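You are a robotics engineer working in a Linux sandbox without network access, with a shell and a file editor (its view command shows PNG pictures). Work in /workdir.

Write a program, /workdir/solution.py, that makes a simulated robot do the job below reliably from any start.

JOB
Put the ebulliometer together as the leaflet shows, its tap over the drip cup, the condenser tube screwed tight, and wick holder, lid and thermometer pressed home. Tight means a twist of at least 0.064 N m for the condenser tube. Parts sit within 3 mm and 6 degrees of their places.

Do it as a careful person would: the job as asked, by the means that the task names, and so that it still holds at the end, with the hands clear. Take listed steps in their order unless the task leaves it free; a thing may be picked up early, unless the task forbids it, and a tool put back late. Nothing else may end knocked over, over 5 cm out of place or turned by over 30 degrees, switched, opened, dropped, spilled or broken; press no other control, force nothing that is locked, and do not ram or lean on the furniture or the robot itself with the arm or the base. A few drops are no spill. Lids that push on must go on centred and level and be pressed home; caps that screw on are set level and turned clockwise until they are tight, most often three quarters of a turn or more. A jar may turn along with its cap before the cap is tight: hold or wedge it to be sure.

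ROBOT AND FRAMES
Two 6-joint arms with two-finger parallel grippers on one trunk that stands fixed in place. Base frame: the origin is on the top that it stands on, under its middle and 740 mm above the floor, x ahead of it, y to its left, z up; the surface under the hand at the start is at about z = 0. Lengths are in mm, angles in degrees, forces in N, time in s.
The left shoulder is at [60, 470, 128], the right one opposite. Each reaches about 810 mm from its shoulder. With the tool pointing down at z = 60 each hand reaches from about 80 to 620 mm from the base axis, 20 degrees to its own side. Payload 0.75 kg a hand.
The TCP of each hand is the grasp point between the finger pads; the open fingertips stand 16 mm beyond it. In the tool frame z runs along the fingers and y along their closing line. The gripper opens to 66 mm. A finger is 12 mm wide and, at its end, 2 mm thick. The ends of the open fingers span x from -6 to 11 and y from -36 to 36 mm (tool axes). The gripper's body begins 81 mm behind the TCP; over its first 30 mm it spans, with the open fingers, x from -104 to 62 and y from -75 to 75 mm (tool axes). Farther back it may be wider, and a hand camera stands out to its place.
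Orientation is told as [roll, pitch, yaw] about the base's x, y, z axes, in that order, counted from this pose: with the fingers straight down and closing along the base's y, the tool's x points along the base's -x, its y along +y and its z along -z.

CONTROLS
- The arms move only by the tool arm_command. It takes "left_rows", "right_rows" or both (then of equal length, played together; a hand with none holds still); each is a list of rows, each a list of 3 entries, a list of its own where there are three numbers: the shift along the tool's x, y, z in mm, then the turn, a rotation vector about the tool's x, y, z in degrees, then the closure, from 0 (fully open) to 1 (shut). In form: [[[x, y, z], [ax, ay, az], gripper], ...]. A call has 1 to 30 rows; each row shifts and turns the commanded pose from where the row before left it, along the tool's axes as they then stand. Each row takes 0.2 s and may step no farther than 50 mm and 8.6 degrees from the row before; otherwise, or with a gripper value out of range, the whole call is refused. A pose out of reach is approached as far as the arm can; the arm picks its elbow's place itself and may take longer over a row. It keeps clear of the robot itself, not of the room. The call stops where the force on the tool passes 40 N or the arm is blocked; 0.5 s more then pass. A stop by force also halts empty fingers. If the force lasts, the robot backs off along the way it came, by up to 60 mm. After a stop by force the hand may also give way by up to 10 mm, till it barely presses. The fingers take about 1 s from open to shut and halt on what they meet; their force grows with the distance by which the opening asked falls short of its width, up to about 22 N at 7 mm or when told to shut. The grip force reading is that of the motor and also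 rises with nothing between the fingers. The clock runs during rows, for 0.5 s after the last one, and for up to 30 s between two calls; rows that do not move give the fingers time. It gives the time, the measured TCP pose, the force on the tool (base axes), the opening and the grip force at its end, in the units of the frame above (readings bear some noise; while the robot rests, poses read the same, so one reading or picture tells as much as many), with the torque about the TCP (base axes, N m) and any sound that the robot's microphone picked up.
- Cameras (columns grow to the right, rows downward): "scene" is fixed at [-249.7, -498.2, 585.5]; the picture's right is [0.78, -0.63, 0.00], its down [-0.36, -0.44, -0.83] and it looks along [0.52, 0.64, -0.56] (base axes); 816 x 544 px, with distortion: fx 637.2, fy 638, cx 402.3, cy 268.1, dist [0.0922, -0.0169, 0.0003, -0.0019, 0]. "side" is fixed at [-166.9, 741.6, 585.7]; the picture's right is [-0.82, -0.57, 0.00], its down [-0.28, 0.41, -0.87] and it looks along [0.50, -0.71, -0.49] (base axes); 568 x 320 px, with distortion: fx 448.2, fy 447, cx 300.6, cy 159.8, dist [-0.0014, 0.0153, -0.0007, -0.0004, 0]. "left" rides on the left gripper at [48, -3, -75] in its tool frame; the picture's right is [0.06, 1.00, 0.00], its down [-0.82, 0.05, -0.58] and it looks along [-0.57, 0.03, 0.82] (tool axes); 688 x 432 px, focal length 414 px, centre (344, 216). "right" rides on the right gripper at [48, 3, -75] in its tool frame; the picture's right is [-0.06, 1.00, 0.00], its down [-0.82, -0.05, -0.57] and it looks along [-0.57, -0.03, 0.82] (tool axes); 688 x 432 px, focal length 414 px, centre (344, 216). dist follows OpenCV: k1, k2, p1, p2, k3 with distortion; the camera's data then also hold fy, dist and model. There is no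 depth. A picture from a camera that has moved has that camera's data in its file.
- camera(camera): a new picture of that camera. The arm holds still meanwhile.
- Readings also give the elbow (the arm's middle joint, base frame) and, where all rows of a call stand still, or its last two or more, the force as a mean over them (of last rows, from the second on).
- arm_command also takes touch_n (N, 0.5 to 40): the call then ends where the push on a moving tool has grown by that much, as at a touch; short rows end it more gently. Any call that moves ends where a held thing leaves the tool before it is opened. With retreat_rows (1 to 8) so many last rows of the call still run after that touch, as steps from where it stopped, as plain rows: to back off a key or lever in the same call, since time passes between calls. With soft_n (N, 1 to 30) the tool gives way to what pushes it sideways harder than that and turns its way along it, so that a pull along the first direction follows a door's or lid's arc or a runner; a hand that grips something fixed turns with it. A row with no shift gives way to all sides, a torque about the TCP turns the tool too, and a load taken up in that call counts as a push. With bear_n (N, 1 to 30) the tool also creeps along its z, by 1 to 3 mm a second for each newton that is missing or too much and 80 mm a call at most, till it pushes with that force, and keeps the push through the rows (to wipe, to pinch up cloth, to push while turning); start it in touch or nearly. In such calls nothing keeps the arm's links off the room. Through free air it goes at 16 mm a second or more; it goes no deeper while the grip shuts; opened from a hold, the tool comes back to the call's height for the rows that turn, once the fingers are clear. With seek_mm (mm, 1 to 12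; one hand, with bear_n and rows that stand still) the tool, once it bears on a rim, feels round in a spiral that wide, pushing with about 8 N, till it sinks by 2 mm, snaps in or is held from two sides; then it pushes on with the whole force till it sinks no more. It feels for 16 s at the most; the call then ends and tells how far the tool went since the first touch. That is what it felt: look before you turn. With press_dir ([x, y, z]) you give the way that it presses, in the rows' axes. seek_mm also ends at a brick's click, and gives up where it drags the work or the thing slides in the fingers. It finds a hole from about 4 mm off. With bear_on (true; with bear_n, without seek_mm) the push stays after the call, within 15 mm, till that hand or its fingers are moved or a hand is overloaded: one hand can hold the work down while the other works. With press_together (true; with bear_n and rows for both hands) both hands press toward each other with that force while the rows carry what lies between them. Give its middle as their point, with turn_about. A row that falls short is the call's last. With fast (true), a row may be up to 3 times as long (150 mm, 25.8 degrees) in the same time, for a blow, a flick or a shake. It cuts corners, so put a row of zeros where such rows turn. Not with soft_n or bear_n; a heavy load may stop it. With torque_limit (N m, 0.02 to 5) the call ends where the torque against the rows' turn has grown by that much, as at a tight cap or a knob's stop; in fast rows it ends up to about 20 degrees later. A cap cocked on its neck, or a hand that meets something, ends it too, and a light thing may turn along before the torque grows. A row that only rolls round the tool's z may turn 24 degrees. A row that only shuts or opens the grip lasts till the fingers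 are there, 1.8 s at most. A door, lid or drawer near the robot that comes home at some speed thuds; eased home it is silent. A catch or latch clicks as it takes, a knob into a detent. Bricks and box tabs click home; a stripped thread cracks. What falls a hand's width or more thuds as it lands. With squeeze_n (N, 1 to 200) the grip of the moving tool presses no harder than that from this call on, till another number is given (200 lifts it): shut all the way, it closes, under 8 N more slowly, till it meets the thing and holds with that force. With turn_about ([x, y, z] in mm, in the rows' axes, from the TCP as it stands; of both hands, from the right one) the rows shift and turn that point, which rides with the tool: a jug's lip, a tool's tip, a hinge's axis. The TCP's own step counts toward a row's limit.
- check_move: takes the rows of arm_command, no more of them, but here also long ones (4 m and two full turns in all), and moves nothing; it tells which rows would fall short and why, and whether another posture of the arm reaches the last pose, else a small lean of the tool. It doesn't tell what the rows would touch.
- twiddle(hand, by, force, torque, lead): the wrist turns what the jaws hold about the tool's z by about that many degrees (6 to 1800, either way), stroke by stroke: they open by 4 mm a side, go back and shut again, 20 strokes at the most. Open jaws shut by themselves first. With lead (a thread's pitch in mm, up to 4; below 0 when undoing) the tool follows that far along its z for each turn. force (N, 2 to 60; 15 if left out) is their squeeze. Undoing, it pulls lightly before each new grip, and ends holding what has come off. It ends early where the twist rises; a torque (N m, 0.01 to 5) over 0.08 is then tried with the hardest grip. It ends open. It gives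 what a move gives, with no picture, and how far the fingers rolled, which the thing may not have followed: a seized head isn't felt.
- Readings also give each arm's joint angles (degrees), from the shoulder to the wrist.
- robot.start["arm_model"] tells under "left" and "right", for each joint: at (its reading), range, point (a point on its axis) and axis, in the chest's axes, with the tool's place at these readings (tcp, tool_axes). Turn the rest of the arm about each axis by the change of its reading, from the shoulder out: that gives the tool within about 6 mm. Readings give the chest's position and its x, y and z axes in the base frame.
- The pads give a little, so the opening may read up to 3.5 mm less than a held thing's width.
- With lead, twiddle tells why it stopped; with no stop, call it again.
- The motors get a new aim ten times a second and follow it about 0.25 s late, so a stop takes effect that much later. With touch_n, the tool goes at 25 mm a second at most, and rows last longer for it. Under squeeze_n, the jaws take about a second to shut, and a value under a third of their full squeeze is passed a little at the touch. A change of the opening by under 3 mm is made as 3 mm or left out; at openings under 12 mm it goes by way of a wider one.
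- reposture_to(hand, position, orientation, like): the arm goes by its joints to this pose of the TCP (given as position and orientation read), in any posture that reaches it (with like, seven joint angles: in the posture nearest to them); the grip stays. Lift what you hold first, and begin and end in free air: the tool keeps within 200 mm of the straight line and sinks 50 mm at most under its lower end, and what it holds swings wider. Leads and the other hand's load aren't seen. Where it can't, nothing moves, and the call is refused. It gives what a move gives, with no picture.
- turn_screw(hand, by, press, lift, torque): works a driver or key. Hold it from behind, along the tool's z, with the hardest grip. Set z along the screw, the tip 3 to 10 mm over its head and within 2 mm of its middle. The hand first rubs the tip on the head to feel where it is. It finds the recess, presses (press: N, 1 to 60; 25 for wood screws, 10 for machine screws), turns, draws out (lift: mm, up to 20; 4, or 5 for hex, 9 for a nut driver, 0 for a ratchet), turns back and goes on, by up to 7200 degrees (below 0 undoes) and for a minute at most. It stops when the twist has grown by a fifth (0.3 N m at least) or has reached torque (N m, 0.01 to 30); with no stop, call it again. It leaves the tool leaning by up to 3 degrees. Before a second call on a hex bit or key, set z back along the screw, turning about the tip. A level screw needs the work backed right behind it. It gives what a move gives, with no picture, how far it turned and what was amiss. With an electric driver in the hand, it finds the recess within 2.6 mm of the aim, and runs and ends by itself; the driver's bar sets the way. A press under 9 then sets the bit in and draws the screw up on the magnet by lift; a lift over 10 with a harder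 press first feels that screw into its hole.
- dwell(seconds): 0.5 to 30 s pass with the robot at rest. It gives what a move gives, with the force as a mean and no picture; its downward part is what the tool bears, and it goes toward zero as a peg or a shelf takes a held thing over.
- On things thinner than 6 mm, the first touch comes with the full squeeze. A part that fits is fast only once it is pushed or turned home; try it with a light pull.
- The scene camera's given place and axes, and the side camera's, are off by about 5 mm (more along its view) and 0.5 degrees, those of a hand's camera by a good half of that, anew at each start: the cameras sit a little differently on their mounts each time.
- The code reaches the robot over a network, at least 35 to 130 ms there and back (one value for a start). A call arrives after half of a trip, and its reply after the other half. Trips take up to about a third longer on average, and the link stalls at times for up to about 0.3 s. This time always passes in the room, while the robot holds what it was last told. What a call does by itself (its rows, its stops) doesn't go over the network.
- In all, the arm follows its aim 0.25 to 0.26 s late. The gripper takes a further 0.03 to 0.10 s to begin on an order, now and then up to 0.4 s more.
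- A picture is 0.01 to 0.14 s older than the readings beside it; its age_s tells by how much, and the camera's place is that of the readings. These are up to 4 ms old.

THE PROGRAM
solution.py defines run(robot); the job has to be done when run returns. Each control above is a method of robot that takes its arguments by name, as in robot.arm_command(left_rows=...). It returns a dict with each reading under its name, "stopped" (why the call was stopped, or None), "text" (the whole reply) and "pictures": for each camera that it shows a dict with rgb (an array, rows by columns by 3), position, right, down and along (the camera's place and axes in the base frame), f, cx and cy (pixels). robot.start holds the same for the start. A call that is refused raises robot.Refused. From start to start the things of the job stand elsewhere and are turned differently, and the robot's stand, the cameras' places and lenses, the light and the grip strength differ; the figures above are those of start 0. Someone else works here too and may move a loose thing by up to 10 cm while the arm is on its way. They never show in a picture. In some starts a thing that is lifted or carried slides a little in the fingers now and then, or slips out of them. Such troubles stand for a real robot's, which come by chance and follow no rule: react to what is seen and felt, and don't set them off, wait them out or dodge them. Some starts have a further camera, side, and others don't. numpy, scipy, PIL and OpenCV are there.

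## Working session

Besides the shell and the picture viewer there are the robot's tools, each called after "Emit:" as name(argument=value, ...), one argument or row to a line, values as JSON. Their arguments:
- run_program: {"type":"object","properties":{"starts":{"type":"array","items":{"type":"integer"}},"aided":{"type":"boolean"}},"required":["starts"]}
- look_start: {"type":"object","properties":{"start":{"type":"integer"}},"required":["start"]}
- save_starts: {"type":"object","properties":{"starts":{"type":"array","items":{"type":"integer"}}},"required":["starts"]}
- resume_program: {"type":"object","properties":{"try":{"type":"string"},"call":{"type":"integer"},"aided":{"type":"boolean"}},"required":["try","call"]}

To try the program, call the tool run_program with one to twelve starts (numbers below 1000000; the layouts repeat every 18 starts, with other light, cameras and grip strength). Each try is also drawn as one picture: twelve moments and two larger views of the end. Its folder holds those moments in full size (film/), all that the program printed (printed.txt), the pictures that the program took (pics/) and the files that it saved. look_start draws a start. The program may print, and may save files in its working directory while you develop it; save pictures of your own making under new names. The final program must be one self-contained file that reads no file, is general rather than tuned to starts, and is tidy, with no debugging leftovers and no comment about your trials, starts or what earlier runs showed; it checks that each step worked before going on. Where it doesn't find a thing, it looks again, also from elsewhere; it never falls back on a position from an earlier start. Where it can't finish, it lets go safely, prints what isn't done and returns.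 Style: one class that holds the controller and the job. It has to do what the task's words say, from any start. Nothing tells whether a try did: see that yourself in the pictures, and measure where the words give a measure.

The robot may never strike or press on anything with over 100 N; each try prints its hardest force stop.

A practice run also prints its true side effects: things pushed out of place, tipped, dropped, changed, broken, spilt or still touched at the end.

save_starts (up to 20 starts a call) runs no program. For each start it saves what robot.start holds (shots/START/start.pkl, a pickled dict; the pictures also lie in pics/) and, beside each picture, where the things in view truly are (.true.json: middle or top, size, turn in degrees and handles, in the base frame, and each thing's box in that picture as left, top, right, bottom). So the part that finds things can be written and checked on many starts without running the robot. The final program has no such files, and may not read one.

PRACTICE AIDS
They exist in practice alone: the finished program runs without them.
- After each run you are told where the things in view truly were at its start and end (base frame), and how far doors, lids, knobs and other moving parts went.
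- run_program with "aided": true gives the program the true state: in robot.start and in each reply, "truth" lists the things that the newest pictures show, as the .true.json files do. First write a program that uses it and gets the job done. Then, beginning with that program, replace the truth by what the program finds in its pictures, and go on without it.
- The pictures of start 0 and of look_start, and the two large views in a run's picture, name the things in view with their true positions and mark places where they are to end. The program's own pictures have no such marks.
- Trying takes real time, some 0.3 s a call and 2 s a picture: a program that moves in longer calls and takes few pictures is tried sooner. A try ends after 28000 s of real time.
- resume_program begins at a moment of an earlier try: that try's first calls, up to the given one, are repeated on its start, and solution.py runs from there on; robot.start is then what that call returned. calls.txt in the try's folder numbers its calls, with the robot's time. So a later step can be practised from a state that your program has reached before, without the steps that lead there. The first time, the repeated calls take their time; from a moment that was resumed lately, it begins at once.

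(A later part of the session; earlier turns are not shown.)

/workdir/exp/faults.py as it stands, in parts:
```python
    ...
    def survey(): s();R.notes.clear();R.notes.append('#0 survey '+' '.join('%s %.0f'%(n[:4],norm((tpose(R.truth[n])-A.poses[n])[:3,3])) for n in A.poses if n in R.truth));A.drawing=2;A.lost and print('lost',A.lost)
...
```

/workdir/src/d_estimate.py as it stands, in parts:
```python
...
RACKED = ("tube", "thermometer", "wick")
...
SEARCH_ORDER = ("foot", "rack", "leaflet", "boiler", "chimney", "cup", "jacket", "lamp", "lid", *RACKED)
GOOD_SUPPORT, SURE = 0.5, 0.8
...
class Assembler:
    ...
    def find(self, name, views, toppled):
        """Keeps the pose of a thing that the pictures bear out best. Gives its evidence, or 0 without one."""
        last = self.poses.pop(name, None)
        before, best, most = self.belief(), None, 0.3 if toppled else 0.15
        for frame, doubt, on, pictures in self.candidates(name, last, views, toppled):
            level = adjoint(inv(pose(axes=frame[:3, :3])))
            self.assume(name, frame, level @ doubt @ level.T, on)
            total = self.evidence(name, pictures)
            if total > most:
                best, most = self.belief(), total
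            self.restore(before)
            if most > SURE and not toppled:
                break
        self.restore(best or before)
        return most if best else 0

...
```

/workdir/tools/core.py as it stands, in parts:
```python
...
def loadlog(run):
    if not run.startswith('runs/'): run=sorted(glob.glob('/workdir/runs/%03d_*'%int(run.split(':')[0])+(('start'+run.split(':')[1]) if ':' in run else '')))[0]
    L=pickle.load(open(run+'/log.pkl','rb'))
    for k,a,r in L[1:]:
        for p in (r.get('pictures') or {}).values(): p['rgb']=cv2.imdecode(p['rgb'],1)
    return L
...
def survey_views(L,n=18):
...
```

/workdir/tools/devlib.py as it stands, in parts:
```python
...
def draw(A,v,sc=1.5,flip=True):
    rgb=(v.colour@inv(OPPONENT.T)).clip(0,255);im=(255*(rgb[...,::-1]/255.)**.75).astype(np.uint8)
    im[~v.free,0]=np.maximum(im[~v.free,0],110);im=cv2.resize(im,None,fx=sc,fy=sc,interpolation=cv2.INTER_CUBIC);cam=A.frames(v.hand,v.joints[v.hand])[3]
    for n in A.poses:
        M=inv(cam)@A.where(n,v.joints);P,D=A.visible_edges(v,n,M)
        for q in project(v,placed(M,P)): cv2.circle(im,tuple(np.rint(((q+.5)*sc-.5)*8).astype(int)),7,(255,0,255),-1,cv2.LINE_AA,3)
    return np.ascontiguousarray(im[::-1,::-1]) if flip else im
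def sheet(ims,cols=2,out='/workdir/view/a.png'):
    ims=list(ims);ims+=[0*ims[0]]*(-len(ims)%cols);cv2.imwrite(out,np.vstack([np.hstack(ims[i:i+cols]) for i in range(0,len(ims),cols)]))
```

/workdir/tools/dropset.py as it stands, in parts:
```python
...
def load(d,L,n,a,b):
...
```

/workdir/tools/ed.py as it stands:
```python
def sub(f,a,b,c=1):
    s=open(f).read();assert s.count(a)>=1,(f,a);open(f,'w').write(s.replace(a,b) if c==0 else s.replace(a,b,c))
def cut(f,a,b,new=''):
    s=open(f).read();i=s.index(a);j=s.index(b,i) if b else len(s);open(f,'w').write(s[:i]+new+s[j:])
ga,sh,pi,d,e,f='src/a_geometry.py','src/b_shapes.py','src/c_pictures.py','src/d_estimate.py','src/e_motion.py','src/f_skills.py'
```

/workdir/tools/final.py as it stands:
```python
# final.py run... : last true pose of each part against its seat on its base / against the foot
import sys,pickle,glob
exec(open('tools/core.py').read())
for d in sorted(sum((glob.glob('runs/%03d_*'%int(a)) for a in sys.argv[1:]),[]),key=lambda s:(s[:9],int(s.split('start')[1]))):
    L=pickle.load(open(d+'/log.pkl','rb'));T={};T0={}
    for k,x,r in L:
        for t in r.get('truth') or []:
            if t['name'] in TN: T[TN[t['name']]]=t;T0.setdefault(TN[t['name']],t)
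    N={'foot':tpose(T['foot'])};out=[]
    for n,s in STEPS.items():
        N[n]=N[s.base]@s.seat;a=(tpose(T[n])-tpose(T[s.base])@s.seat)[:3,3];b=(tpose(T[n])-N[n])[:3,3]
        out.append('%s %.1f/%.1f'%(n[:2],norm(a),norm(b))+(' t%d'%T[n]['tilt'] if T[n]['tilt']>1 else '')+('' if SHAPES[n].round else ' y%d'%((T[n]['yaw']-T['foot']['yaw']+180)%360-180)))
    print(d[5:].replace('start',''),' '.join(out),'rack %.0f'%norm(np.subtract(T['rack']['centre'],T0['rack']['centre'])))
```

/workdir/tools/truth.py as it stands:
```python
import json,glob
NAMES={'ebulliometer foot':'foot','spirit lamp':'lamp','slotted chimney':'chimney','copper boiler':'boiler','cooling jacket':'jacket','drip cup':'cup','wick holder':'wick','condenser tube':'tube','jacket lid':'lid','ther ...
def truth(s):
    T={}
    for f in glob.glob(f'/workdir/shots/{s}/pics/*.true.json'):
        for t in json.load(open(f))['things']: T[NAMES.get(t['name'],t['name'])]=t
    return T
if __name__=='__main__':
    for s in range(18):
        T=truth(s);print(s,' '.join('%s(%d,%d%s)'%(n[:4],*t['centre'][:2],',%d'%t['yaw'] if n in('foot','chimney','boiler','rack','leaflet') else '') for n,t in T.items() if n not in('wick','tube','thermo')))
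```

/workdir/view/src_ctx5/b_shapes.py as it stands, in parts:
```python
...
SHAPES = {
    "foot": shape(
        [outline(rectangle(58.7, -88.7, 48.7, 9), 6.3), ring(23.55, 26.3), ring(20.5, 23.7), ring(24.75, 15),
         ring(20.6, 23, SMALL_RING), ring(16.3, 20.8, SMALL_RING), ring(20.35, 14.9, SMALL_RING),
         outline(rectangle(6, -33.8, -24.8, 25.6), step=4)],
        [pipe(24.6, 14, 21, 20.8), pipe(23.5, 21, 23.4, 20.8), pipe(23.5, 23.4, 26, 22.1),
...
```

Emit:
run_program(
  starts=[62,63,64,65,66,67,68,69,70,75,76,77],
  aided=true,
)

```text
start 62: the program ran to its end; ended at 1084 s after 668 calls; force stops 0; side effects: none; picture: runs/022_start62/film.png
truly, at the start (base frame, mm): ebulliometer foot middle [208.0, -5.0, 13.0], turned -133.0 degrees; spirit lamp middle [394.0, 98.0, 17.0], turned 54.0 degrees; slotted chimney middle [83.0, 255.0, 38.0], turned -33.0 degrees; copper boiler middle [372.0, 250.0, 47.0], turned -84.0 degrees; cooling jacket middle [38.0, -261.0, 31.0], turned 50.0 degrees; drip cup middle [230.0, 344.0, 19.0], turned -46.0 degrees; wick holder middle [357.0, -116.0, 38.0], turned -71.0 degrees; condenser tube middle [379.0, -177.0, 74.0], turned -71.0 degrees; jacket lid middle [261.0, -240.0, 7.0], turned 69.0 degrees; thermometer middle [401.0, -238.0, 105.0], turned -71.0 degrees; ebulliometer leaflet middle [572.0, 0.0, 133.0], turned -83.0 degrees; thermometer holder middle [379.0, -177.0, 17.0], turned -71.0 degrees
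truly, at the end (base frame, mm): ebulliometer foot middle [208.0, -5.0, 13.0], turned -133.0 degrees; spirit lamp middle [223.0, -18.0, 32.0], turned -53.0 degrees; slotted chimney middle [223.0, -19.0, 53.0], turned -133.0 degrees; copper boiler middle [209.0, -8.0, 119.0], turned -132.0 degrees; cooling jacket middle [231.0, -9.0, 204.0], turned -65.0 degrees; drip cup middle [178.0, 23.0, 34.0], turned -148.0 degrees; wick holder middle [223.0, -18.0, 53.0], turned 62.0 degrees; condenser tube middle [230.0, -9.0, 199.0], turned 64.0 degrees; jacket lid middle [231.0, -9.0, 234.0], turned -178.0 degrees; thermometer middle [209.0, -33.0, 236.0], turned -43.0 degrees
forced: unseen boiler broken thermometer blind thermometer turn 8
Trying again: the lamp does not show where it was.
Trying again: the boiler does not show in its seat.
Trying again: forced blind.
Trying again: forced after snap.
The ebulliometer is assembled.

start 63: the program ran to its end; ended at 1149 s after 722 calls; force stops 0; side effects: none; picture: runs/022_start63/film.png
truly, at the start (base frame, mm): ebulliometer foot middle [203.0, -34.0, 13.0], turned 110.0 degrees; spirit lamp middle [54.0, -184.0, 17.0], turned -1.0 degrees; slotted chimney middle [256.0, 244.0, 38.0], turned -171.0 degrees; copper boiler middle [377.0, 271.0, 47.0], turned 18.0 degrees; cooling jacket middle [214.0, -244.0, 31.0], turned 128.0 degrees; drip cup middle [165.0, 331.0, 19.0], turned 82.0 degrees; wick holder middle [416.0, -60.0, 38.0], turned -108.0 degrees; condenser tube middle [396.0, -122.0, 74.0], turned -108.0 degrees; jacket lid middle [118.0, 105.0, 7.0], turned 73.0 degrees; thermometer middle [376.0, -184.0, 105.0], turned -108.0 degrees; thermometer holder middle [396.0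, -122.0, 17.0], turned -108.0 degrees; ebulliometer leaflet middle [572.0, -83.0, 133.0], turned -87.0 degrees
truly, at the end (base frame, mm): ebulliometer foot middle [203.0, -34.0, 13.0], turned 110.0 degrees; spirit lamp middle [184.0, -40.0, 32.0], turned -53.0 degrees; slotted chimney middle [184.0, -39.0, 53.0], turned 111.0 degrees; copper boiler middle [200.0, -33.0, 119.0], turned 110.0 degrees; cooling jacket middle [189.0, -51.0, 204.0], turned -97.0 degrees; drip cup middle [244.0, -19.0, 34.0], turned -98.0 degrees; wick holder middle [184.0, -40.0, 53.0], turned -172.0 degrees; condenser tube middle [189.0, -51.0, 199.0], turned -142.0 degrees; jacket lid middle [189.0, -51.0, 234.0], turned 148.0 degrees; thermometer middle [178.0, -21.0, 236.0], turned -99.0 degrees
forced: unseen tube broken lid blind tube turn 8
Trying again: forced blind.
Trying again: the tube does not show in its seat.
Trying again: the jacket does not show where it was.
Trying again: forced after snap.
The ebulliometer is assembled.

start 64: the program ran to its end; ended at 1022 s after 648 calls; force stops 0; side effects: none; picture: runs/022_start64/film.png
truly, at the start (base frame, mm): ebulliometer foot middle [209.0, -12.0, 13.0], turned -78.0 degrees; spirit lamp middle [139.0, -154.0, 17.0], turned -45.0 degrees; slotted chimney middle [206.0, 252.0, 38.0], turned -92.0 degrees; copper boiler middle [361.0, 270.0, 47.0], turned 107.0 degrees; cooling jacket middle [296.0, -211.0, 31.0], turned -161.0 degrees; drip cup middle [397.0, 169.0, 19.0], turned -96.0 degrees; wick holder middle [405.0, -125.0, 38.0], turned -101.0 degrees; condenser tube middle [393.0, -189.0, 74.0], turned -101.0 degrees; jacket lid middle [346.0, -35.0, 7.0], turned -87.0 degrees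; thermometer middle [381.0, -252.0, 105.0], turned -101.0 degrees; thermometer holder middle [393.0, -189.0, 17.0], turned -101.0 degrees; ebulliometer leaflet middle [565.0, 62.0, 133.0], turned -94.0 degrees
truly, at the end (base frame, mm): ebulliometer foot middle [210.0, -12.0, 13.0], turned -78.0 degrees; spirit lamp middle [229.0, -6.0, 32.0], turned -120.0 degrees; slotted chimney middle [230.0, -6.0, 53.0], turned -79.0 degrees; copper boiler middle [213.0, -11.0, 119.0], turned -77.0 degrees; cooling jacket middle [227.0, 5.0, 204.0], turned -51.0 degrees; drip cup middle [169.0, -22.0, 34.0], turned 157.0 degrees; wick holder middle [229.0, -6.0, 53.0], turned 73.0 degrees; condenser tube middle [226.0, 5.0, 199.0], turned 44.0 degrees; jacket lid middle [227.0, 5.0, 234.0], turned -37.0 degrees; thermometer middle [233.0, -26.0, 236.0], turned 41.0 degrees
forced: unseen boiler broken thermometer blind tube turn 8
Trying again: the boiler does not show in its seat.
Trying again: forced blind.
Trying again: forced after snap.
The ebulliometer is assembled.

start 65: the program ran to its end; ended at 1080 s after 660 calls; force stops 0; side effects: none; picture: runs/022_start65/film.png
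truly, at the start (base frame, mm): ebulliometer foot middle [345.0, 61.0, 13.0], turned -177.0 degrees; spirit lamp middle [426.0, 327.0, 17.0], turned 154.0 degrees; slotted chimney middle [187.0, 166.0, 38.0], turned -133.0 degrees; copper boiler middle [349.0, 279.0, 47.0], turned -172.0 degrees; cooling jacket middle [199.0, -37.0, 31.0], turned 147.0 degrees; drip cup middle [257.0, 287.0, 19.0], turned -86.0 degrees; wick holder middle [447.0, -102.0, 38.0], turned -108.0 degrees; condenser tube middle [427.0, -164.0, 74.0], turned -108.0 degrees; jacket lid middle [128.0, -145.0, 7.0], turned -25.0 degrees; thermometer middle [407.0, -226.0, 105.0], turned -108.0 degrees; thermometer holder middle [427.0, -164.0, 17.0], turned -108.0 degrees; ebulliometer leaflet middle [626.0, 197.0, 133.0], turned -82.0 degrees
truly, at the end (base frame, mm): ebulliometer foot middle [345.0, 61.0, 13.0], turned -177.0 degrees; spirit lamp middle [345.0, 39.0, 32.0], turned -142.0 degrees; slotted chimney middle [347.0, 41.0, 53.0], turned -173.0 degrees; copper boiler middle [345.0, 59.0, 119.0], turned -178.0 degrees; cooling jacket middle [359.0, 42.0, 204.0], turned 110.0 degrees; drip cup middle [343.0, 102.0, 34.0], turned 5.0 degrees; wick holder middle [345.0, 39.0, 53.0], turned -43.0 degrees; condenser tube middle [359.0, 42.0, 199.0], turned -72.0 degrees; jacket lid middle [359.0, 42.0, 234.0], turned -125.0 degrees; thermometer middle [327.0, 42.0, 236.0], turned -68.0 degrees
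forced: unseen chimney broken lid blind chimney turn 8
Trying again: forced blind.
Trying again: the chimney does not show in its seat.
Trying again: forced after snap.
The ebulliometer is assembled.

start 66: the program ran to its end; ended at 634 s after 271 calls; force stops 0; side effects: none; picture: runs/022_start66/film.png
truly, at the start (base frame, mm): ebulliometer foot middle [200.0, -97.0, 13.0], turned 67.0 degrees; spirit lamp middle [416.0, -88.0, 17.0], turned 21.0 degrees; slotted chimney middle [468.0, 84.0, 38.0], turned -94.0 degrees; copper boiler middle [381.0, 231.0, 47.0], turned -132.0 degrees; cooling jacket middle [332.0, 59.0, 31.0], turned -29.0 degrees; drip cup middle [268.0, 110.0, 19.0], turned 2.0 degrees; wick holder middle [280.0, -265.0, 38.0], turned -70.0 degrees; condenser tube middle [302.0, -327.0, 74.0], turned -70.0 degrees; jacket lid middle [462.0, -179.0, 7.0], turned 124.0 degrees; thermometer middle [324.0, -388.0, 105.0], turned -70.0 degrees; thermometer holder middle [302.0, -327.0, 17.0], turned -70.0 degrees; ebulliometer leaflet middle [634.0, -69.0, 133.0], turned -85.0 degrees
truly, at the end (base frame, mm): ebulliometer foot middle [200.0, -97.0, 13.0], turned 67.0 degrees; spirit lamp middle [416.0, -88.0, 17.0], turned 21.0 degrees; slotted chimney middle [468.0, 84.0, 38.0], turned -94.0 degrees; copper boiler middle [381.0, 231.0, 47.0], turned -132.0 degrees; cooling jacket middle [332.0, 59.0, 31.0], turned -29.0 degrees; drip cup middle [268.0, 110.0, 19.0], turned 2.0 degrees; wick holder middle [280.0, -265.0, 38.0], turned -70.0 degrees; condenser tube middle [302.0, -327.0, 74.0], turned -70.0 degrees; jacket lid middle [462.0, -179.0, 7.0], turned 124.0 degrees; thermometer middle [324.0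, -388.0, 105.0], turned -70.0 degrees; thermometer holder middle [302.0, -327.0, 17.0], turned -70.0 degrees
forced: unseen cup broken lid blind chimney turn 8
lost {'lamp', 'lid', 'chimney'}
Trying again: the chimney is nowhere to be seen.
Trying again: the chimney is nowhere to be seen.
Trying again: the chimney is nowhere to be seen.
Trying again: the chimney is nowhere to be seen.
Trying again: the chimney is nowhere to be seen.
Not done: fitting the lamp, fitting the cup, fitting the wick, fitting the chimney, fitting the boiler, fitting the tube, screwing the tube tight, fitting the jacket, fitting the lid, fitting the thermometer, setting the tap over the cup.

start 67: the program ran to its end; ended at 1473 s after 836 calls; force stops 0; side effects: none; picture: runs/022_start67/film.png
truly, at the start (base frame, mm): ebulliometer foot middle [182.0, -122.0, 13.0], turned 73.0 degrees; spirit lamp middle [163.0, 40.0, 17.0], turned -149.0 degrees; slotted chimney middle [214.0, 261.0, 38.0], turned 157.0 degrees; copper boiler middle [374.0, 17.0, 47.0], turned -165.0 degrees; cooling jacket middle [227.0, -448.0, 31.0], turned 134.0 degrees; drip cup middle [458.0, 177.0, 19.0], turned 153.0 degrees; wick holder middle [384.0, -194.0, 38.0], turned -106.0 degrees; condenser tube middle [366.0, -257.0, 74.0], turned -106.0 degrees; jacket lid middle [288.0, 6.0, 7.0], turned -109.0 degrees; thermometer middle [348.0, -319.0, 105.0], turned -106.0 degrees; thermometer holder middle [366.0, -257.0, 17.0], turned -106.0 degrees; ebulliometer leaflet middle [632.0, -149.0, 133.0], turned -100.0 degrees
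truly, at the end (base frame, mm): ebulliometer foot middle [182.0, -122.0, 13.0], turned 73.0 degrees; spirit lamp middle [162.0, -116.0, 32.0], turned 161.0 degrees; slotted chimney middle [161.0, -116.0, 53.0], turned 77.0 degrees; copper boiler middle [178.0, -121.0, 119.0], turned 70.0 degrees; cooling jacket middle [158.0, -127.0, 204.0], turned 65.0 degrees; drip cup middle [222.0, -134.0, 34.0], turned 75.0 degrees; condenser tube middle [158.0, -127.0, 199.0], turned 55.0 degrees; jacket lid middle [158.0, -127.0, 234.0], turned -125.0 degrees; thermometer middle [169.0, -98.0, 236.0], turned -80.0 degrees; thermometer holder middle [365.0, -259.0, 17.0], turned -106.0 degrees
forced: unseen jacket broken wick blind lamp turn 8
Trying again: forced blind.
Trying again: the left arm was stopped: stopped in row 2 (left hand): the held thing left the tool; the commanded pose is now the measured one.
Trying again: forced after snap.
Trying again: the left arm was stopped: stopped in row 2 (left hand): the held thing left the tool; the commanded pose is now the measured one.
Trying again: the jacket does not show in its seat.
Trying again: the tap is not over the middle of the cup.
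The ebulliometer is assembled.

start 68: the program ran to its end; ended at 1408 s after 827 calls; force stops 0; side effects: none; picture: runs/022_start68/film.png
truly, at the start (base frame, mm): ebulliometer foot middle [267.0, -84.0, 13.0], turned -179.0 degrees; spirit lamp middle [184.0, 40.0, 17.0], turned -154.0 degrees; slotted chimney middle [107.0, 211.0, 38.0], turned -150.0 degrees; copper boiler middle [332.0, 178.0, 47.0], turned -139.0 degrees; cooling jacket middle [116.0, -231.0, 31.0], turned 41.0 degrees; drip cup middle [441.0, 178.0, 19.0], turned 105.0 degrees; wick holder middle [418.0, -213.0, 38.0], turned -116.0 degrees; condenser tube middle [390.0, -272.0, 74.0], turned -116.0 degrees; jacket lid middle [274.0, -267.0, 7.0], turned 78.0 degrees; thermometer middle [361.0, -330.0, 105.0], turned -116.0 degrees; thermometer holder middle [390.0, -272.0, 17.0], turned -116.0 degrees
truly, at the end (base frame, mm): ebulliometer foot middle [341.0, -31.0, 13.0], turned -178.0 degrees; spirit lamp middle [342.0, -53.0, 32.0], turned 111.0 degrees; slotted chimney middle [341.0, -51.0, 53.0], turned -178.0 degrees; copper boiler middle [341.0, -34.0, 119.0], turned -179.0 degrees; cooling jacket middle [354.0, -51.0, 204.0], turned 122.0 degrees; drip cup middle [340.0, 10.0, 34.0], turned 162.0 degrees; wick holder middle [342.0, -53.0, 53.0], turned -176.0 degrees; condenser tube middle [354.0, -51.0, 199.0], turned 14.0 degrees; jacket lid middle [354.0, -51.0, 234.0], turned -176.0 degrees; thermometer middle [322.0, -51.0, 236.0], turned -59.0 degrees; thermometer holder middle [389.0, -272.0, 17.0], turned -115.0 degrees
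forced: unseen tube broken wick blind wick turn -8
Trying again: the right arm was stopped: stopped in row 2 (right hand): the held thing left the tool; the commanded pose is now the measured one.
Trying again: the lamp or its seat does not show.
Trying again: the lamp does not show where it was.
Trying again: forced blind.
Trying again: forced after snap.
Trying again: the tube does not show in its seat.
Trying again: the tap is not over the middle of the cup.
The ebulliometer is assembled.

start 69: the program ran to its end; ended at 1283 s after 769 calls; force stops 0; side effects: none; picture: runs/022_start69/film.png
truly, at the start (base frame, mm): ebulliometer foot middle [358.0, -147.0, 13.0], turned 0.0 degrees; spirit lamp middle [157.0, 59.0, 17.0], turned -128.0 degrees; slotted chimney middle [228.0, 247.0, 38.0], turned -159.0 degrees; copper boiler middle [436.0, 9.0, 47.0], turned -153.0 degrees; cooling jacket middle [233.0, -517.0, 31.0], turned 46.0 degrees; drip cup middle [375.0, 132.0, 19.0], turned 62.0 degrees; wick holder middle [451.0, -293.0, 38.0], turned -104.0 degrees; condenser tube middle [435.0, -356.0, 74.0], turned -104.0 degrees; jacket lid middle [166.0, -289.0, 7.0], turned 10.0 degrees; thermometer middle [419.0, -419.0, 105.0], turned -104.0 degrees; thermometer holder middle [435.0, -356.0, 17.0], turned -104.0 degrees
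truly, at the end (base frame, mm): ebulliometer foot middle [358.0, -147.0, 13.0], turned 0.0 degrees; spirit lamp middle [358.0, -128.0, 32.0], turned -113.0 degrees; slotted chimney middle [358.0, -127.0, 53.0], turned 1.0 degrees; copper boiler middle [359.0, -144.0, 119.0], turned 1.0 degrees; cooling jacket middle [346.0, -127.0, 204.0], turned -163.0 degrees; drip cup middle [358.0, -189.0, 34.0], turned -15.0 degrees; wick holder middle [358.0, -128.0, 53.0], turned -73.0 degrees; condenser tube middle [346.0, -127.0, 199.0], turned -59.0 degrees; jacket lid middle [346.0, -127.0, 234.0], turned -119.0 degrees; thermometer middle [378.0, -127.0, 236.0], turned 45.0 degrees; thermometer holder middle [434.0, -356.0, 17.0], turned -104.0 degrees
forced: unseen tube broken lid blind lid turn 8
Trying again: the cup does not show where it was.
Trying again: the tube does not show in its seat.
Trying again: forced blind.
Trying again: forced after snap.
The ebulliometer is assembled.

start 70: the program ran to its end; ended at 1129 s after 700 calls; force stops 0; side effects: none; picture: runs/022_start70/film.png
truly, at the start (base frame, mm): ebulliometer foot middle [246.0, 17.0, 13.0], turned 140.0 degrees; spirit lamp middle [242.0, 333.0, 17.0], turned 70.0 degrees; slotted chimney middle [443.0, 21.0, 38.0], turned -106.0 degrees; copper boiler middle [425.0, 167.0, 47.0], turned 138.0 degrees; cooling jacket middle [222.0, -149.0, 31.0], turned 41.0 degrees; drip cup middle [232.0, 197.0, 19.0], turned 26.0 degrees; wick holder middle [344.0, -287.0, 38.0], turned -66.0 degrees; condenser tube middle [370.0, -346.0, 74.0], turned -66.0 degrees; jacket lid middle [365.0, -192.0, 7.0], turned -150.0 degrees; thermometer middle [396.0, -406.0, 105.0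], turned -66.0 degrees; ebulliometer leaflet middle [608.0, 23.0, 133.0], turned -91.0 degrees; thermometer holder middle [370.0, -346.0, 17.0], turned -66.0 degrees
truly, at the end (base frame, mm): ebulliometer foot middle [246.0, 17.0, 13.0], turned 140.0 degrees; spirit lamp middle [233.0, 0.0, 32.0], turned -175.0 degrees; slotted chimney middle [233.0, 2.0, 53.0], turned 137.0 degrees; copper boiler middle [245.0, 16.0, 119.0], turned 141.0 degrees; cooling jacket middle [245.0, -5.0, 204.0], turned -42.0 degrees; drip cup middle [272.0, 48.0, 34.0], turned 77.0 degrees; wick holder middle [233.0, 0.0, 53.0], turned 109.0 degrees; condenser tube middle [245.0, -6.0, 199.0], turned 96.0 degrees; jacket lid middle [245.0, -5.0, 234.0], turned -38.0 degrees; thermometer middle [220.0, 14.0, 236.0], turned -9.0 degrees; thermometer holder middle [369.0, -346.0, 17.0], turned -66.0 degrees
forced: unseen cup broken wick blind thermometer turn -8
Trying again: the cup does not show in its seat.
Trying again: forced after snap.
Trying again: forced blind.
The ebulliometer is assembled.

start 75: the program ran to its end; ended at 1215 s after 746 calls; force stops 0; side effects: none; picture: runs/022_start75/film.png
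truly, at the start (base frame, mm): ebulliometer foot middle [86.0, -221.0, 13.0], turned 31.0 degrees; spirit lamp middle [399.0, 134.0, 17.0], turned 35.0 degrees; slotted chimney middle [267.0, 260.0, 38.0], turned -65.0 degrees; copper boiler middle [284.0, 170.0, 47.0], turned 87.0 degrees; cooling jacket middle [398.0, -199.0, 31.0], turned 82.0 degrees; drip cup middle [39.0, 80.0, 19.0], turned 114.0 degrees; wick holder middle [289.0, -172.0, 38.0], turned -94.0 degrees; condenser tube middle [285.0, -237.0, 74.0], turned -94.0 degrees; jacket lid middle [199.0, -60.0, 7.0], turned 53.0 degrees; thermometer middle [281.0, -302.0, 105.0], turned -94.0 degrees; thermometer holder middle [285.0, -237.0, 17.0], turned -94.0 degrees
truly, at the end (base frame, mm): ebulliometer foot middle [86.0, -221.0, 13.0], turned 31.0 degrees; slotted chimney middle [75.0, -204.0, 53.0], turned 33.0 degrees; copper boiler middle [85.0, -218.0, 119.0], turned 30.0 degrees; cooling jacket middle [65.0, -210.0, 204.0], turned -102.0 degrees; drip cup middle [108.0, -257.0, 34.0], turned -103.0 degrees; wick holder middle [74.0, -204.0, 53.0], turned 121.0 degrees; condenser tube middle [65.0, -210.0, 199.0], turned 112.0 degrees; jacket lid middle [65.0, -210.0, 234.0], turned 72.0 degrees; thermometer middle [93.0, -194.0, 236.0], turned -60.0 degrees; thermometer holder middle [285.0, -239.0, 17.0], turned -94.0 degrees
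forced: unseen cup broken thermometer blind chimney turn -8
Trying again: the cup does not show in its seat.
Trying again: forced blind.
Trying again: the right arm was stopped: stopped in row 2 (right hand): the held thing left the tool; the commanded pose is now the measured one.
Trying again: forced after snap.
Trying again: the tap is not over the middle of the cup.
The ebulliometer is assembled.

start 76: the program ran to its end; ended at 1151 s after 693 calls; force stops 0; side effects: none; picture: runs/022_start76/film.png
truly, at the start (base frame, mm): ebulliometer foot middle [298.0, 221.0, 13.0], turned -21.0 degrees; spirit lamp middle [286.0, 70.0, 17.0], turned -8.0 degrees; slotted chimney middle [107.0, 147.0, 38.0], turned 40.0 degrees; copper boiler middle [305.0, 504.0, 47.0], turned 62.0 degrees; cooling jacket middle [48.0, 229.0, 31.0], turned -158.0 degrees; drip cup middle [323.0, 589.0, 19.0], turned -8.0 degrees; wick holder middle [305.0, -87.0, 38.0], turned -80.0 degrees; condenser tube middle [317.0, -151.0, 74.0], turned -80.0 degrees; jacket lid middle [494.0, -184.0, 7.0], turned -27.0 degrees; thermometer middle [328.0, -215.0, 105.0], turned -80.0 degrees; thermometer holder middle [317.0, -151.0, 17.0], turned -80.0 degrees; ebulliometer leaflet middle [532.0, 300.0, 133.0], turned -88.0 degrees
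truly, at the end (base frame, mm): ebulliometer foot middle [298.0, 221.0, 13.0], turned -21.0 degrees; spirit lamp middle [306.0, 239.0, 32.0], turned -30.0 degrees; slotted chimney middle [306.0, 239.0, 53.0], turned -22.0 degrees; copper boiler middle [300.0, 224.0, 119.0], turned -21.0 degrees; cooling jacket middle [295.0, 244.0, 204.0], turned -30.0 degrees; drip cup middle [284.0, 181.0, 34.0], turned 114.0 degrees; wick holder middle [306.0, 239.0, 53.0], turned -156.0 degrees; condenser tube middle [294.0, 244.0, 199.0], turned -142.0 degrees; jacket lid middle [295.0, 244.0, 234.0], turned -49.0 degrees; thermometer middle [324.0, 232.0, 236.0], turned -112.0 degrees; ebulliometer leaflet middle [532.0, 300.0, 133.0], turned -88.0 degrees
forced: unseen cup broken lid blind tube turn 8
Trying again: the cup does not show in its seat.
Trying again: forced blind.
Trying again: forced after snap.
The ebulliometer is assembled.

start 77: the program ran to its end; ended at 1023 s after 636 calls; force stops 0; side effects: none; picture: runs/022_start77/film.png
truly, at the start (base frame, mm): ebulliometer foot middle [201.0, 195.0, 13.0], turned -144.0 degrees; spirit lamp middle [162.0, -1.0, 17.0], turned -122.0 degrees; slotted chimney middle [382.0, 187.0, 38.0], turned -94.0 degrees; copper boiler middle [366.0, 303.0, 47.0], turned -90.0 degrees; cooling jacket middle [386.0, 43.0, 31.0], turned 161.0 degrees; drip cup middle [279.0, 340.0, 19.0], turned 14.0 degrees; wick holder middle [355.0, -49.0, 38.0], turned -108.0 degrees; condenser tube middle [335.0, -110.0, 74.0], turned -108.0 degrees; jacket lid middle [159.0, -236.0, 7.0], turned 103.0 degrees; thermometer middle [315.0, -172.0, 105.0], turned -108.0 degrees; thermometer holder middle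 [335.0, -110.0, 17.0], turned -108.0 degrees; ebulliometer leaflet middle [598.0, 204.0, 133.0], turned -92.0 degrees
truly, at the end (base frame, mm): ebulliometer foot middle [201.0, 195.0, 13.0], turned -144.0 degrees; slotted chimney middle [212.0, 179.0, 53.0], turned -148.0 degrees; copper boiler middle [203.0, 193.0, 119.0], turned -144.0 degrees; cooling jacket middle [224.0, 186.0, 204.0], turned 142.0 degrees; drip cup middle [176.0, 227.0, 34.0], turned 11.0 degrees; wick holder middle [213.0, 177.0, 53.0], turned -140.0 degrees; condenser tube middle [223.0, 187.0, 199.0], turned -129.0 degrees; jacket lid middle [224.0, 186.0, 234.0], turned 85.0 degrees; thermometer middle [197.0, 168.0, 236.0], turned -159.0 degrees
forced: unseen cup broken wick blind jacket turn -8
Trying again: the cup does not show in its seat.
Trying again: forced after snap.
Trying again: forced blind.
The ebulliometer is assembled.
```

```bash
cd /workdir && export OMP_NUM_THREADS=1 && python3 tools/final.py 22; cat runs/022_start66/notes.txt | cut -c1-200 | head; cat tools/t6.py; cat tools/core.py; ls runs/022_start66/pics | head -30
```

```text
022_62 la 0.8/0.8 cu 1.0/1.0 wi 0.0/0.8 ch 0.5/0.5 y0 bo 1.4/1.2 y1 tu 0.9/1.5 ja 1.0/0.5 li 0.3/0.6 th 0.6/0.9 rack 3
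022_63 la 0.9/0.9 cu 1.7/1.7 wi 0.0/0.9 ch 1.9/1.9 y1 bo 0.2/2.0 y0 tu 0.7/2.1 ja 0.3/2.1 li 0.3/2.1 th 0.6/2.0 rack 4
022_64 la 1.9/1.9 cu 1.3/1.3 wi 0.0/1.9 ch 1.9/1.9 y-1 bo 1.3/0.7 y1 tu 0.9/0.9 ja 1.0/0.2 li 0.3/0.4 th 1.0/0.7 rack 0
022_65 la 2.3/2.3 cu 1.0/1.0 wi 0.0/2.3 ch 1.0/1.0 y4 bo 1.7/1.1 y-1 tu 0.7/0.4 ja 0.3/0.3 li 0.3/0.4 th 0.9/2.0 rack 5
022_66 la 234.9/234.9 cu 225.8/225.8 wi 223.2/202.0 ch 335.0/335.0 y-161 bo 164.9/381.5 y161 tu 567.7/286.9 ja 390.2/282.4 li 276.6/373.1 th 599.1/367.9 rack 0
022_67 la 0.9/0.9 cu 0.4/0.4 wi 0.0/0.9 ch 1.9/1.9 y4 bo 1.3/1.3 y-3 tu 0.7/1.9 ja 0.3/1.9 li 0.3/1.9 th 0.9/0.6 rack 2
022_68 la 2.1/2.1 cu 1.1/1.1 wi 0.0/2.1 ch 0.7/0.7 y0 bo 0.3/0.4 y-1 tu 0.5/0.9 ja 0.3/0.8 li 0.3/0.9 th 0.6/1.0 rack 1
022_69 la 1.0/1.0 cu 0.3/0.3 wi 0.0/1.0 ch 0.0/0.0 y1 bo 0.7/0.7 y1 tu 0.5/1.0 ja 0.3/1.0 li 0.3/1.0 th 0.6/1.0 rack 1
022_70 la 1.7/1.7 cu 1.6/1.6 wi 0.0/1.7 ch 0.4/0.4 y-3 bo 1.5/1.6 y1 tu 0.9/2.0 ja 1.0/2.5 li 0.3/2.5 th 1.0/1.4 rack 1
022_75 la 1.7/1.7 cu 0.5/0.5 wi 0.0/1.7 ch 0.7/0.7 y2 bo 1.7/1.0 y-1 tu 0.5/0.8 ja 0.3/0.7 li 0.3/0.8 th 0.5/1.1 rack 2
022_76 la 1.1/1.1 cu 1.3/1.3 wi 0.0/1.1 ch 1.1/1.1 y-1 bo 0.9/1.0 y0 tu 0.7/1.1 ja 1.0/2.0 li 0.3/2.0 th 1.1/1.4 rack 1
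022_77 la 1.9/1.9 cu 2.0/2.0 wi 0.0/1.9 ch 0.8/0.8 y-4 bo 1.0/0.5 y0 tu 0.7/0.7 ja 1.4/0.9 li 0.3/0.9 th 0.7/0.6 rack 1
#0 survey foot 5 rack 4 leaf 183 boil 7 cup 6 jack 6 tube 4 ther 4 wick 4
#52 CHECKPOINT ['foot']
#52 216s refind chimney 0
#52 216s refind chimney 0
#92 340s refind chimney 0
#92 358s refind chimney 0
#92 358s TROUBLE  the chimney is nowhere to be seen
#92 358s refind chimney 0
#92 358s refind chimney 0
#141 460s refind chimney 0
# survey replay with an old log
exec(open('tools/core.py').read())
for run in sys.argv[2:]:
    L=loadlog(run);A,V,T=survey_views(L,int(sys.argv[1]));A.move=lambda *a,**k:0;A.sweep=lambda *a:V;t0=time.time();A.survey()
    out=[]
    for n in SEARCH_ORDER:
        if n in A.poses and n in T:
            d=inv(T[n])@A.poses[n];out.append('%s %.0f'%(n[:4],norm(d[:3,3]))+('' if SHAPES[n].round else '/%.0f'%np.degrees(np.arctan2(d[1,0],d[0,0]))))
        else: out.append(n+(' MISSING' if n not in A.poses else ' ?'))
    print(run,' '.join(out),'%.0fs'%(time.time()-t0),[(n,int(A.votes[n][5:-4].max())) for n in('chimney','boiler')])
import sys,pickle,time,glob;sys.path.insert(0,'/workdir/tools')
from truth import truth,NAMES
exec(compile(''.join(open(f).read() for f in sorted(glob.glob('/workdir/src/[a-y]_*.py'))),'/workdir/view/built.py','exec'))
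open('/workdir/view/built.py','w').write(''.join(open(f).read() for f in sorted(glob.glob('/workdir/src/[a-y]_*.py'))))
np.set_printoptions(precision=2,suppress=True,linewidth=200)
exec(open('/workdir/tools/devlib.py').read())
def loadlog(run):
    if not run.startswith('runs/'): run=sorted(glob.glob('/workdir/runs/%03d_*'%int(run.split(':')[0])+(('start'+run.split(':')[1]) if ':' in run else '')))[0]
    L=pickle.load(open(run+'/log.pkl','rb'))
    for k,a,r in L[1:]:
        for p in (r.get('pictures') or {}).values(): p['rgb']=cv2.imdecode(p['rgb'],1)
    return L
class End(BaseException): pass
class Replay:
    Refused=type('Refused',(Exception,),{})
    def __init__(s,L,stop=None): s.L=L;s.start=L[0][2];s.i=0;s.stop=stop or len(L)-1;s.truth={}
    def __getattr__(s,k):
        def call(**a):
            if s.i>=s.stop: raise End
            s.i+=1;kk,aa,r=s.L[s.i]
            if kk!=k: print('DIVERGED at',s.i,k,kk);raise End
            for t in r.get('truth') or []:
                if t['name'] in TN: s.truth[TN[t['name']]]=t
            return r
        return call
def survey_views(L,n=18):
    A=Assembler(SimpleNamespace(start=L[0][2]));V=[];T={}
    for k,a,r in L[1:]:
        if k=='camera':
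            V.append(A.add_view(r['pictures'][a['camera']],a['camera']));T.update({TN[t['name']]:tpose(t) for t in r.get('truth') or [] if t['name'] in TN})
            if len(V)==n: break
        elif 'left_position' in r: A.reading=r
    return A,V,T
000_left.json
000_left.png
000_right.json
000_right.png
000_scene.json
000_scene.png
000_side.json
000_side.png
007_left.json
007_left.png
009_left.json
009_left.png
012_left.json
012_left.png
014_left.json
014_left.png
017_left.json
017_left.png
019_left.json
019_left.png
021_left.json
021_left.png
024_left.json
024_left.png
027_left.json
027_left.png
029_left.json
029_left.png
032_left.json
032_left.png
```

```bash
cd /workdir && export OMP_NUM_THREADS=1 && cat > tools/sv.py <<'EOF'
# sv.py run:start : survey replay, sheet of its views with fitted edges
exec(open('tools/core.py').read())
L=loadlog(sys.argv[1]);A,V,T=survey_views(L,int(sys.argv[2]));A.move=lambda *a,**k:0;A.sweep=lambda *a:V
F=A.find
def find(n,v,t):
    e=F(n,v,t);print(n,'%.2f'%e,A.poses[n][:3,3] if n in A.poses else None,T[n][:3,3] if n in T else None,np.degrees(np.arctan2(A.poses[n][1,0],A.poses[n][0,0])) if n in A.poses else '');return e
A.find=find;A.survey()
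sheet([cv2.resize(draw(A,v,1),None,fx=.55,fy=.55,interpolation=cv2.INTER_AREA) for v in V],4)
EOF
python3 - <<'EOF'
import pickle
L=pickle.load(open('runs/022_start66/log.pkl','rb'));print(sum(k=='camera' for k,a,r in L[:53]))
EOF
python3 tools/sv.py 22:66 22
```

```text
24
foot 3.10 [185.54 -92.29  -0.  ] [181.59 -89.19   0.  ] 66.16096642986261
rack 3.12 [ 303.89 -330.39   -0.  ] [ 302. -327.    0.] -70.41691687703728
leaflet 2.69 [639.94 -78.08   0.  ] [634. -69.   0.] -85.76190799077028
boiler 2.38 [400.4 214.8   0. ] [393.63 219.62   0.  ] -131.86259488979616
chimney 2.35 [472.66  78.06  -0.  ] [468.  84.   0.] -94.44967993292215
cup 2.69 [273.09 106.17   0.  ] [268. 110.   0.] -99.14118487831524
jacket 2.03 [337.15  53.9   -0.  ] [332.  59.   0.] 20.838125097495475
lamp 1.65 [419.35 -93.63  -0.  ] [416. -88.   0.] -0.5568691460330385
lid 2.79 [ 464.73 -185.48   -0.  ] [ 462. -179.    0.] -30.090564875993355
tube 1.17 [ 303.49 -332.44   21.77] [ 302. -327.   22.] -70.36492512777109
thermometer 1.57 [ 325.2  -393.63   16.2 ] [ 324. -388.   16.] -70.37095217355508
wick 1.13 [ 281.82 -271.13   22.94] [ 280. -265.   23.] -70.38304541017123
```

View /workdir/view/a.png

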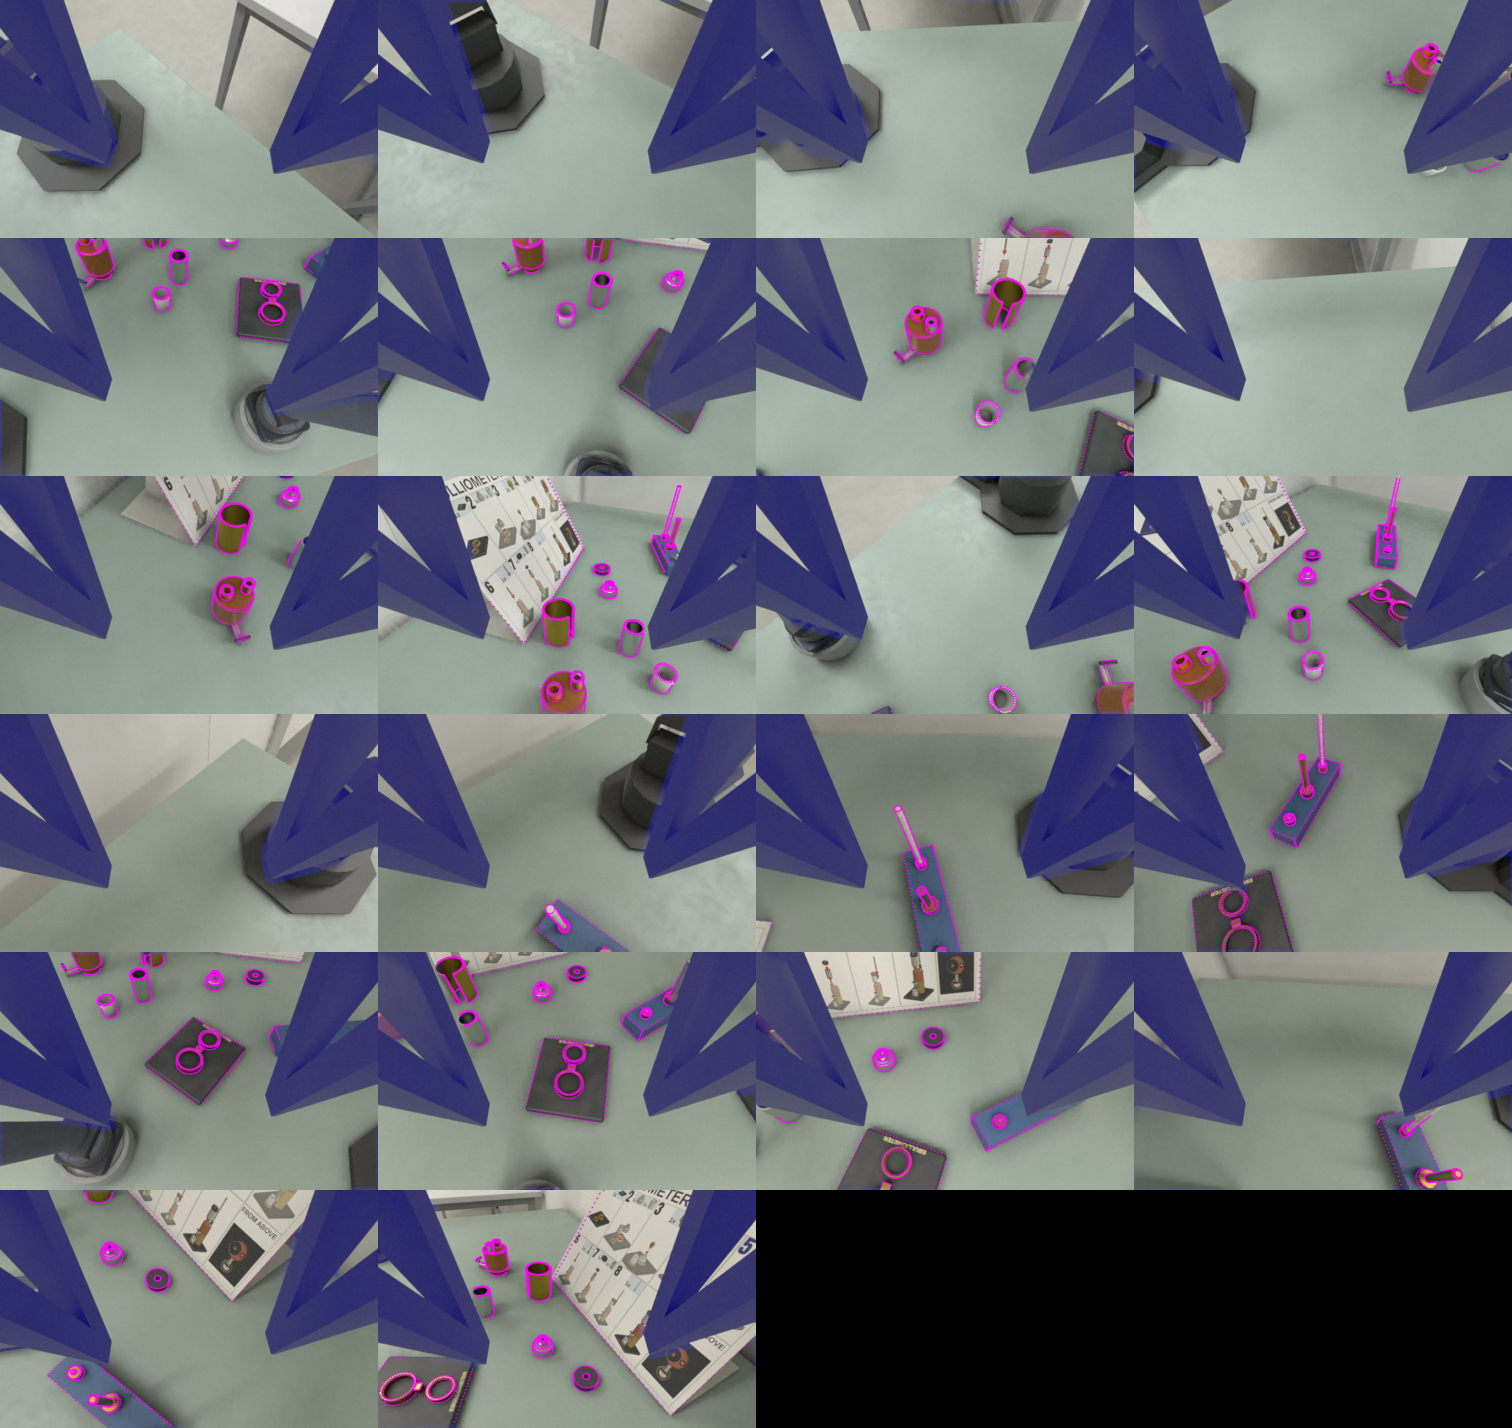

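```bash
cd /workdir && export OMP_NUM_THREADS=1 && cat > tools/t6.py <<'EOF'
# t6.py seed runs... : survey replay with an old log; best and best wrong evidence
exec(open('tools/core.py').read())
for run in sys.argv[2:]:
    L=loadlog(run);A,V,T=survey_views(L,24);A.move=lambda *a,**k:0;sweeps=[];A.sweep=lambda *a:(sweeps.append(1),V if len(sweeps)==1 else [])[1];t0=time.time();A.rng=np.random.default_rng(int(sys.argv[1]))
    E=A.evidence;EV={}
    def evidence(n,v):
        e=E(n,v);d=inv(T[n])@A.poses[n] if n in T else np.eye(4);ok=norm(d[:3,3])<25 and (SHAPES[n].round or abs(d[0,0])>.95 and(d[0,0]>0 or n=='rack'));EV.setdefault(n,[]).append((ok,e));return e
    A.evidence=evidence;A.survey()
    out=[]
    for n in SEARCH_ORDER:
        if n in A.poses and n in T:
            d=inv(T[n])@A.poses[n];y=0 if SHAPES[n].round else np.degrees(np.arctan2(d[1,0],d[0,0]));y=(y+90)%180-90 if n=='rack' else y
            good=[e for ok,e in EV[n] if ok]+[0];bad=max([e for ok,e in EV[n] if not ok]+[0])
            out.append(n[:3]+'%.1f'%max(good)+('x%d'%(len(good)-1) if n not in RACKED else '')+('(%.1f)'%bad if bad>.15 else '')+(' WRONG %.0f/%.0f'%(norm(d[:3,3]),y) if norm(d[:3,3])>12 or abs(y)>6 else ''))
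        else: out.append(n+(' MISSING' if n not in A.poses else ' ?'))
    print(run,' '.join(out),'%.0fs'%(time.time()-t0),'sweeps %d'%len(sweeps) if len(sweeps)>1 else '',flush=True)
EOF
python3 - <<'EOF'
exec(open('tools/ed.py').read())
sub(d,'''            if most > SURE and not toppled:
                break
''','')
EOF
(python3 tools/t6.py 0 22:66 22:62 22:63 22:64 22:65 22:67 > view/o1.txt &  python3 tools/t6.py 0 22:68 22:69 22:70 22:75 22:76 22:77 > view/o2.txt; wait); cat view/o1.txt view/o2.txt
```

```text
Still running in the background as job /tmp/bash_jobs.1000/5e2b8d11db2f (pid 7184).
```

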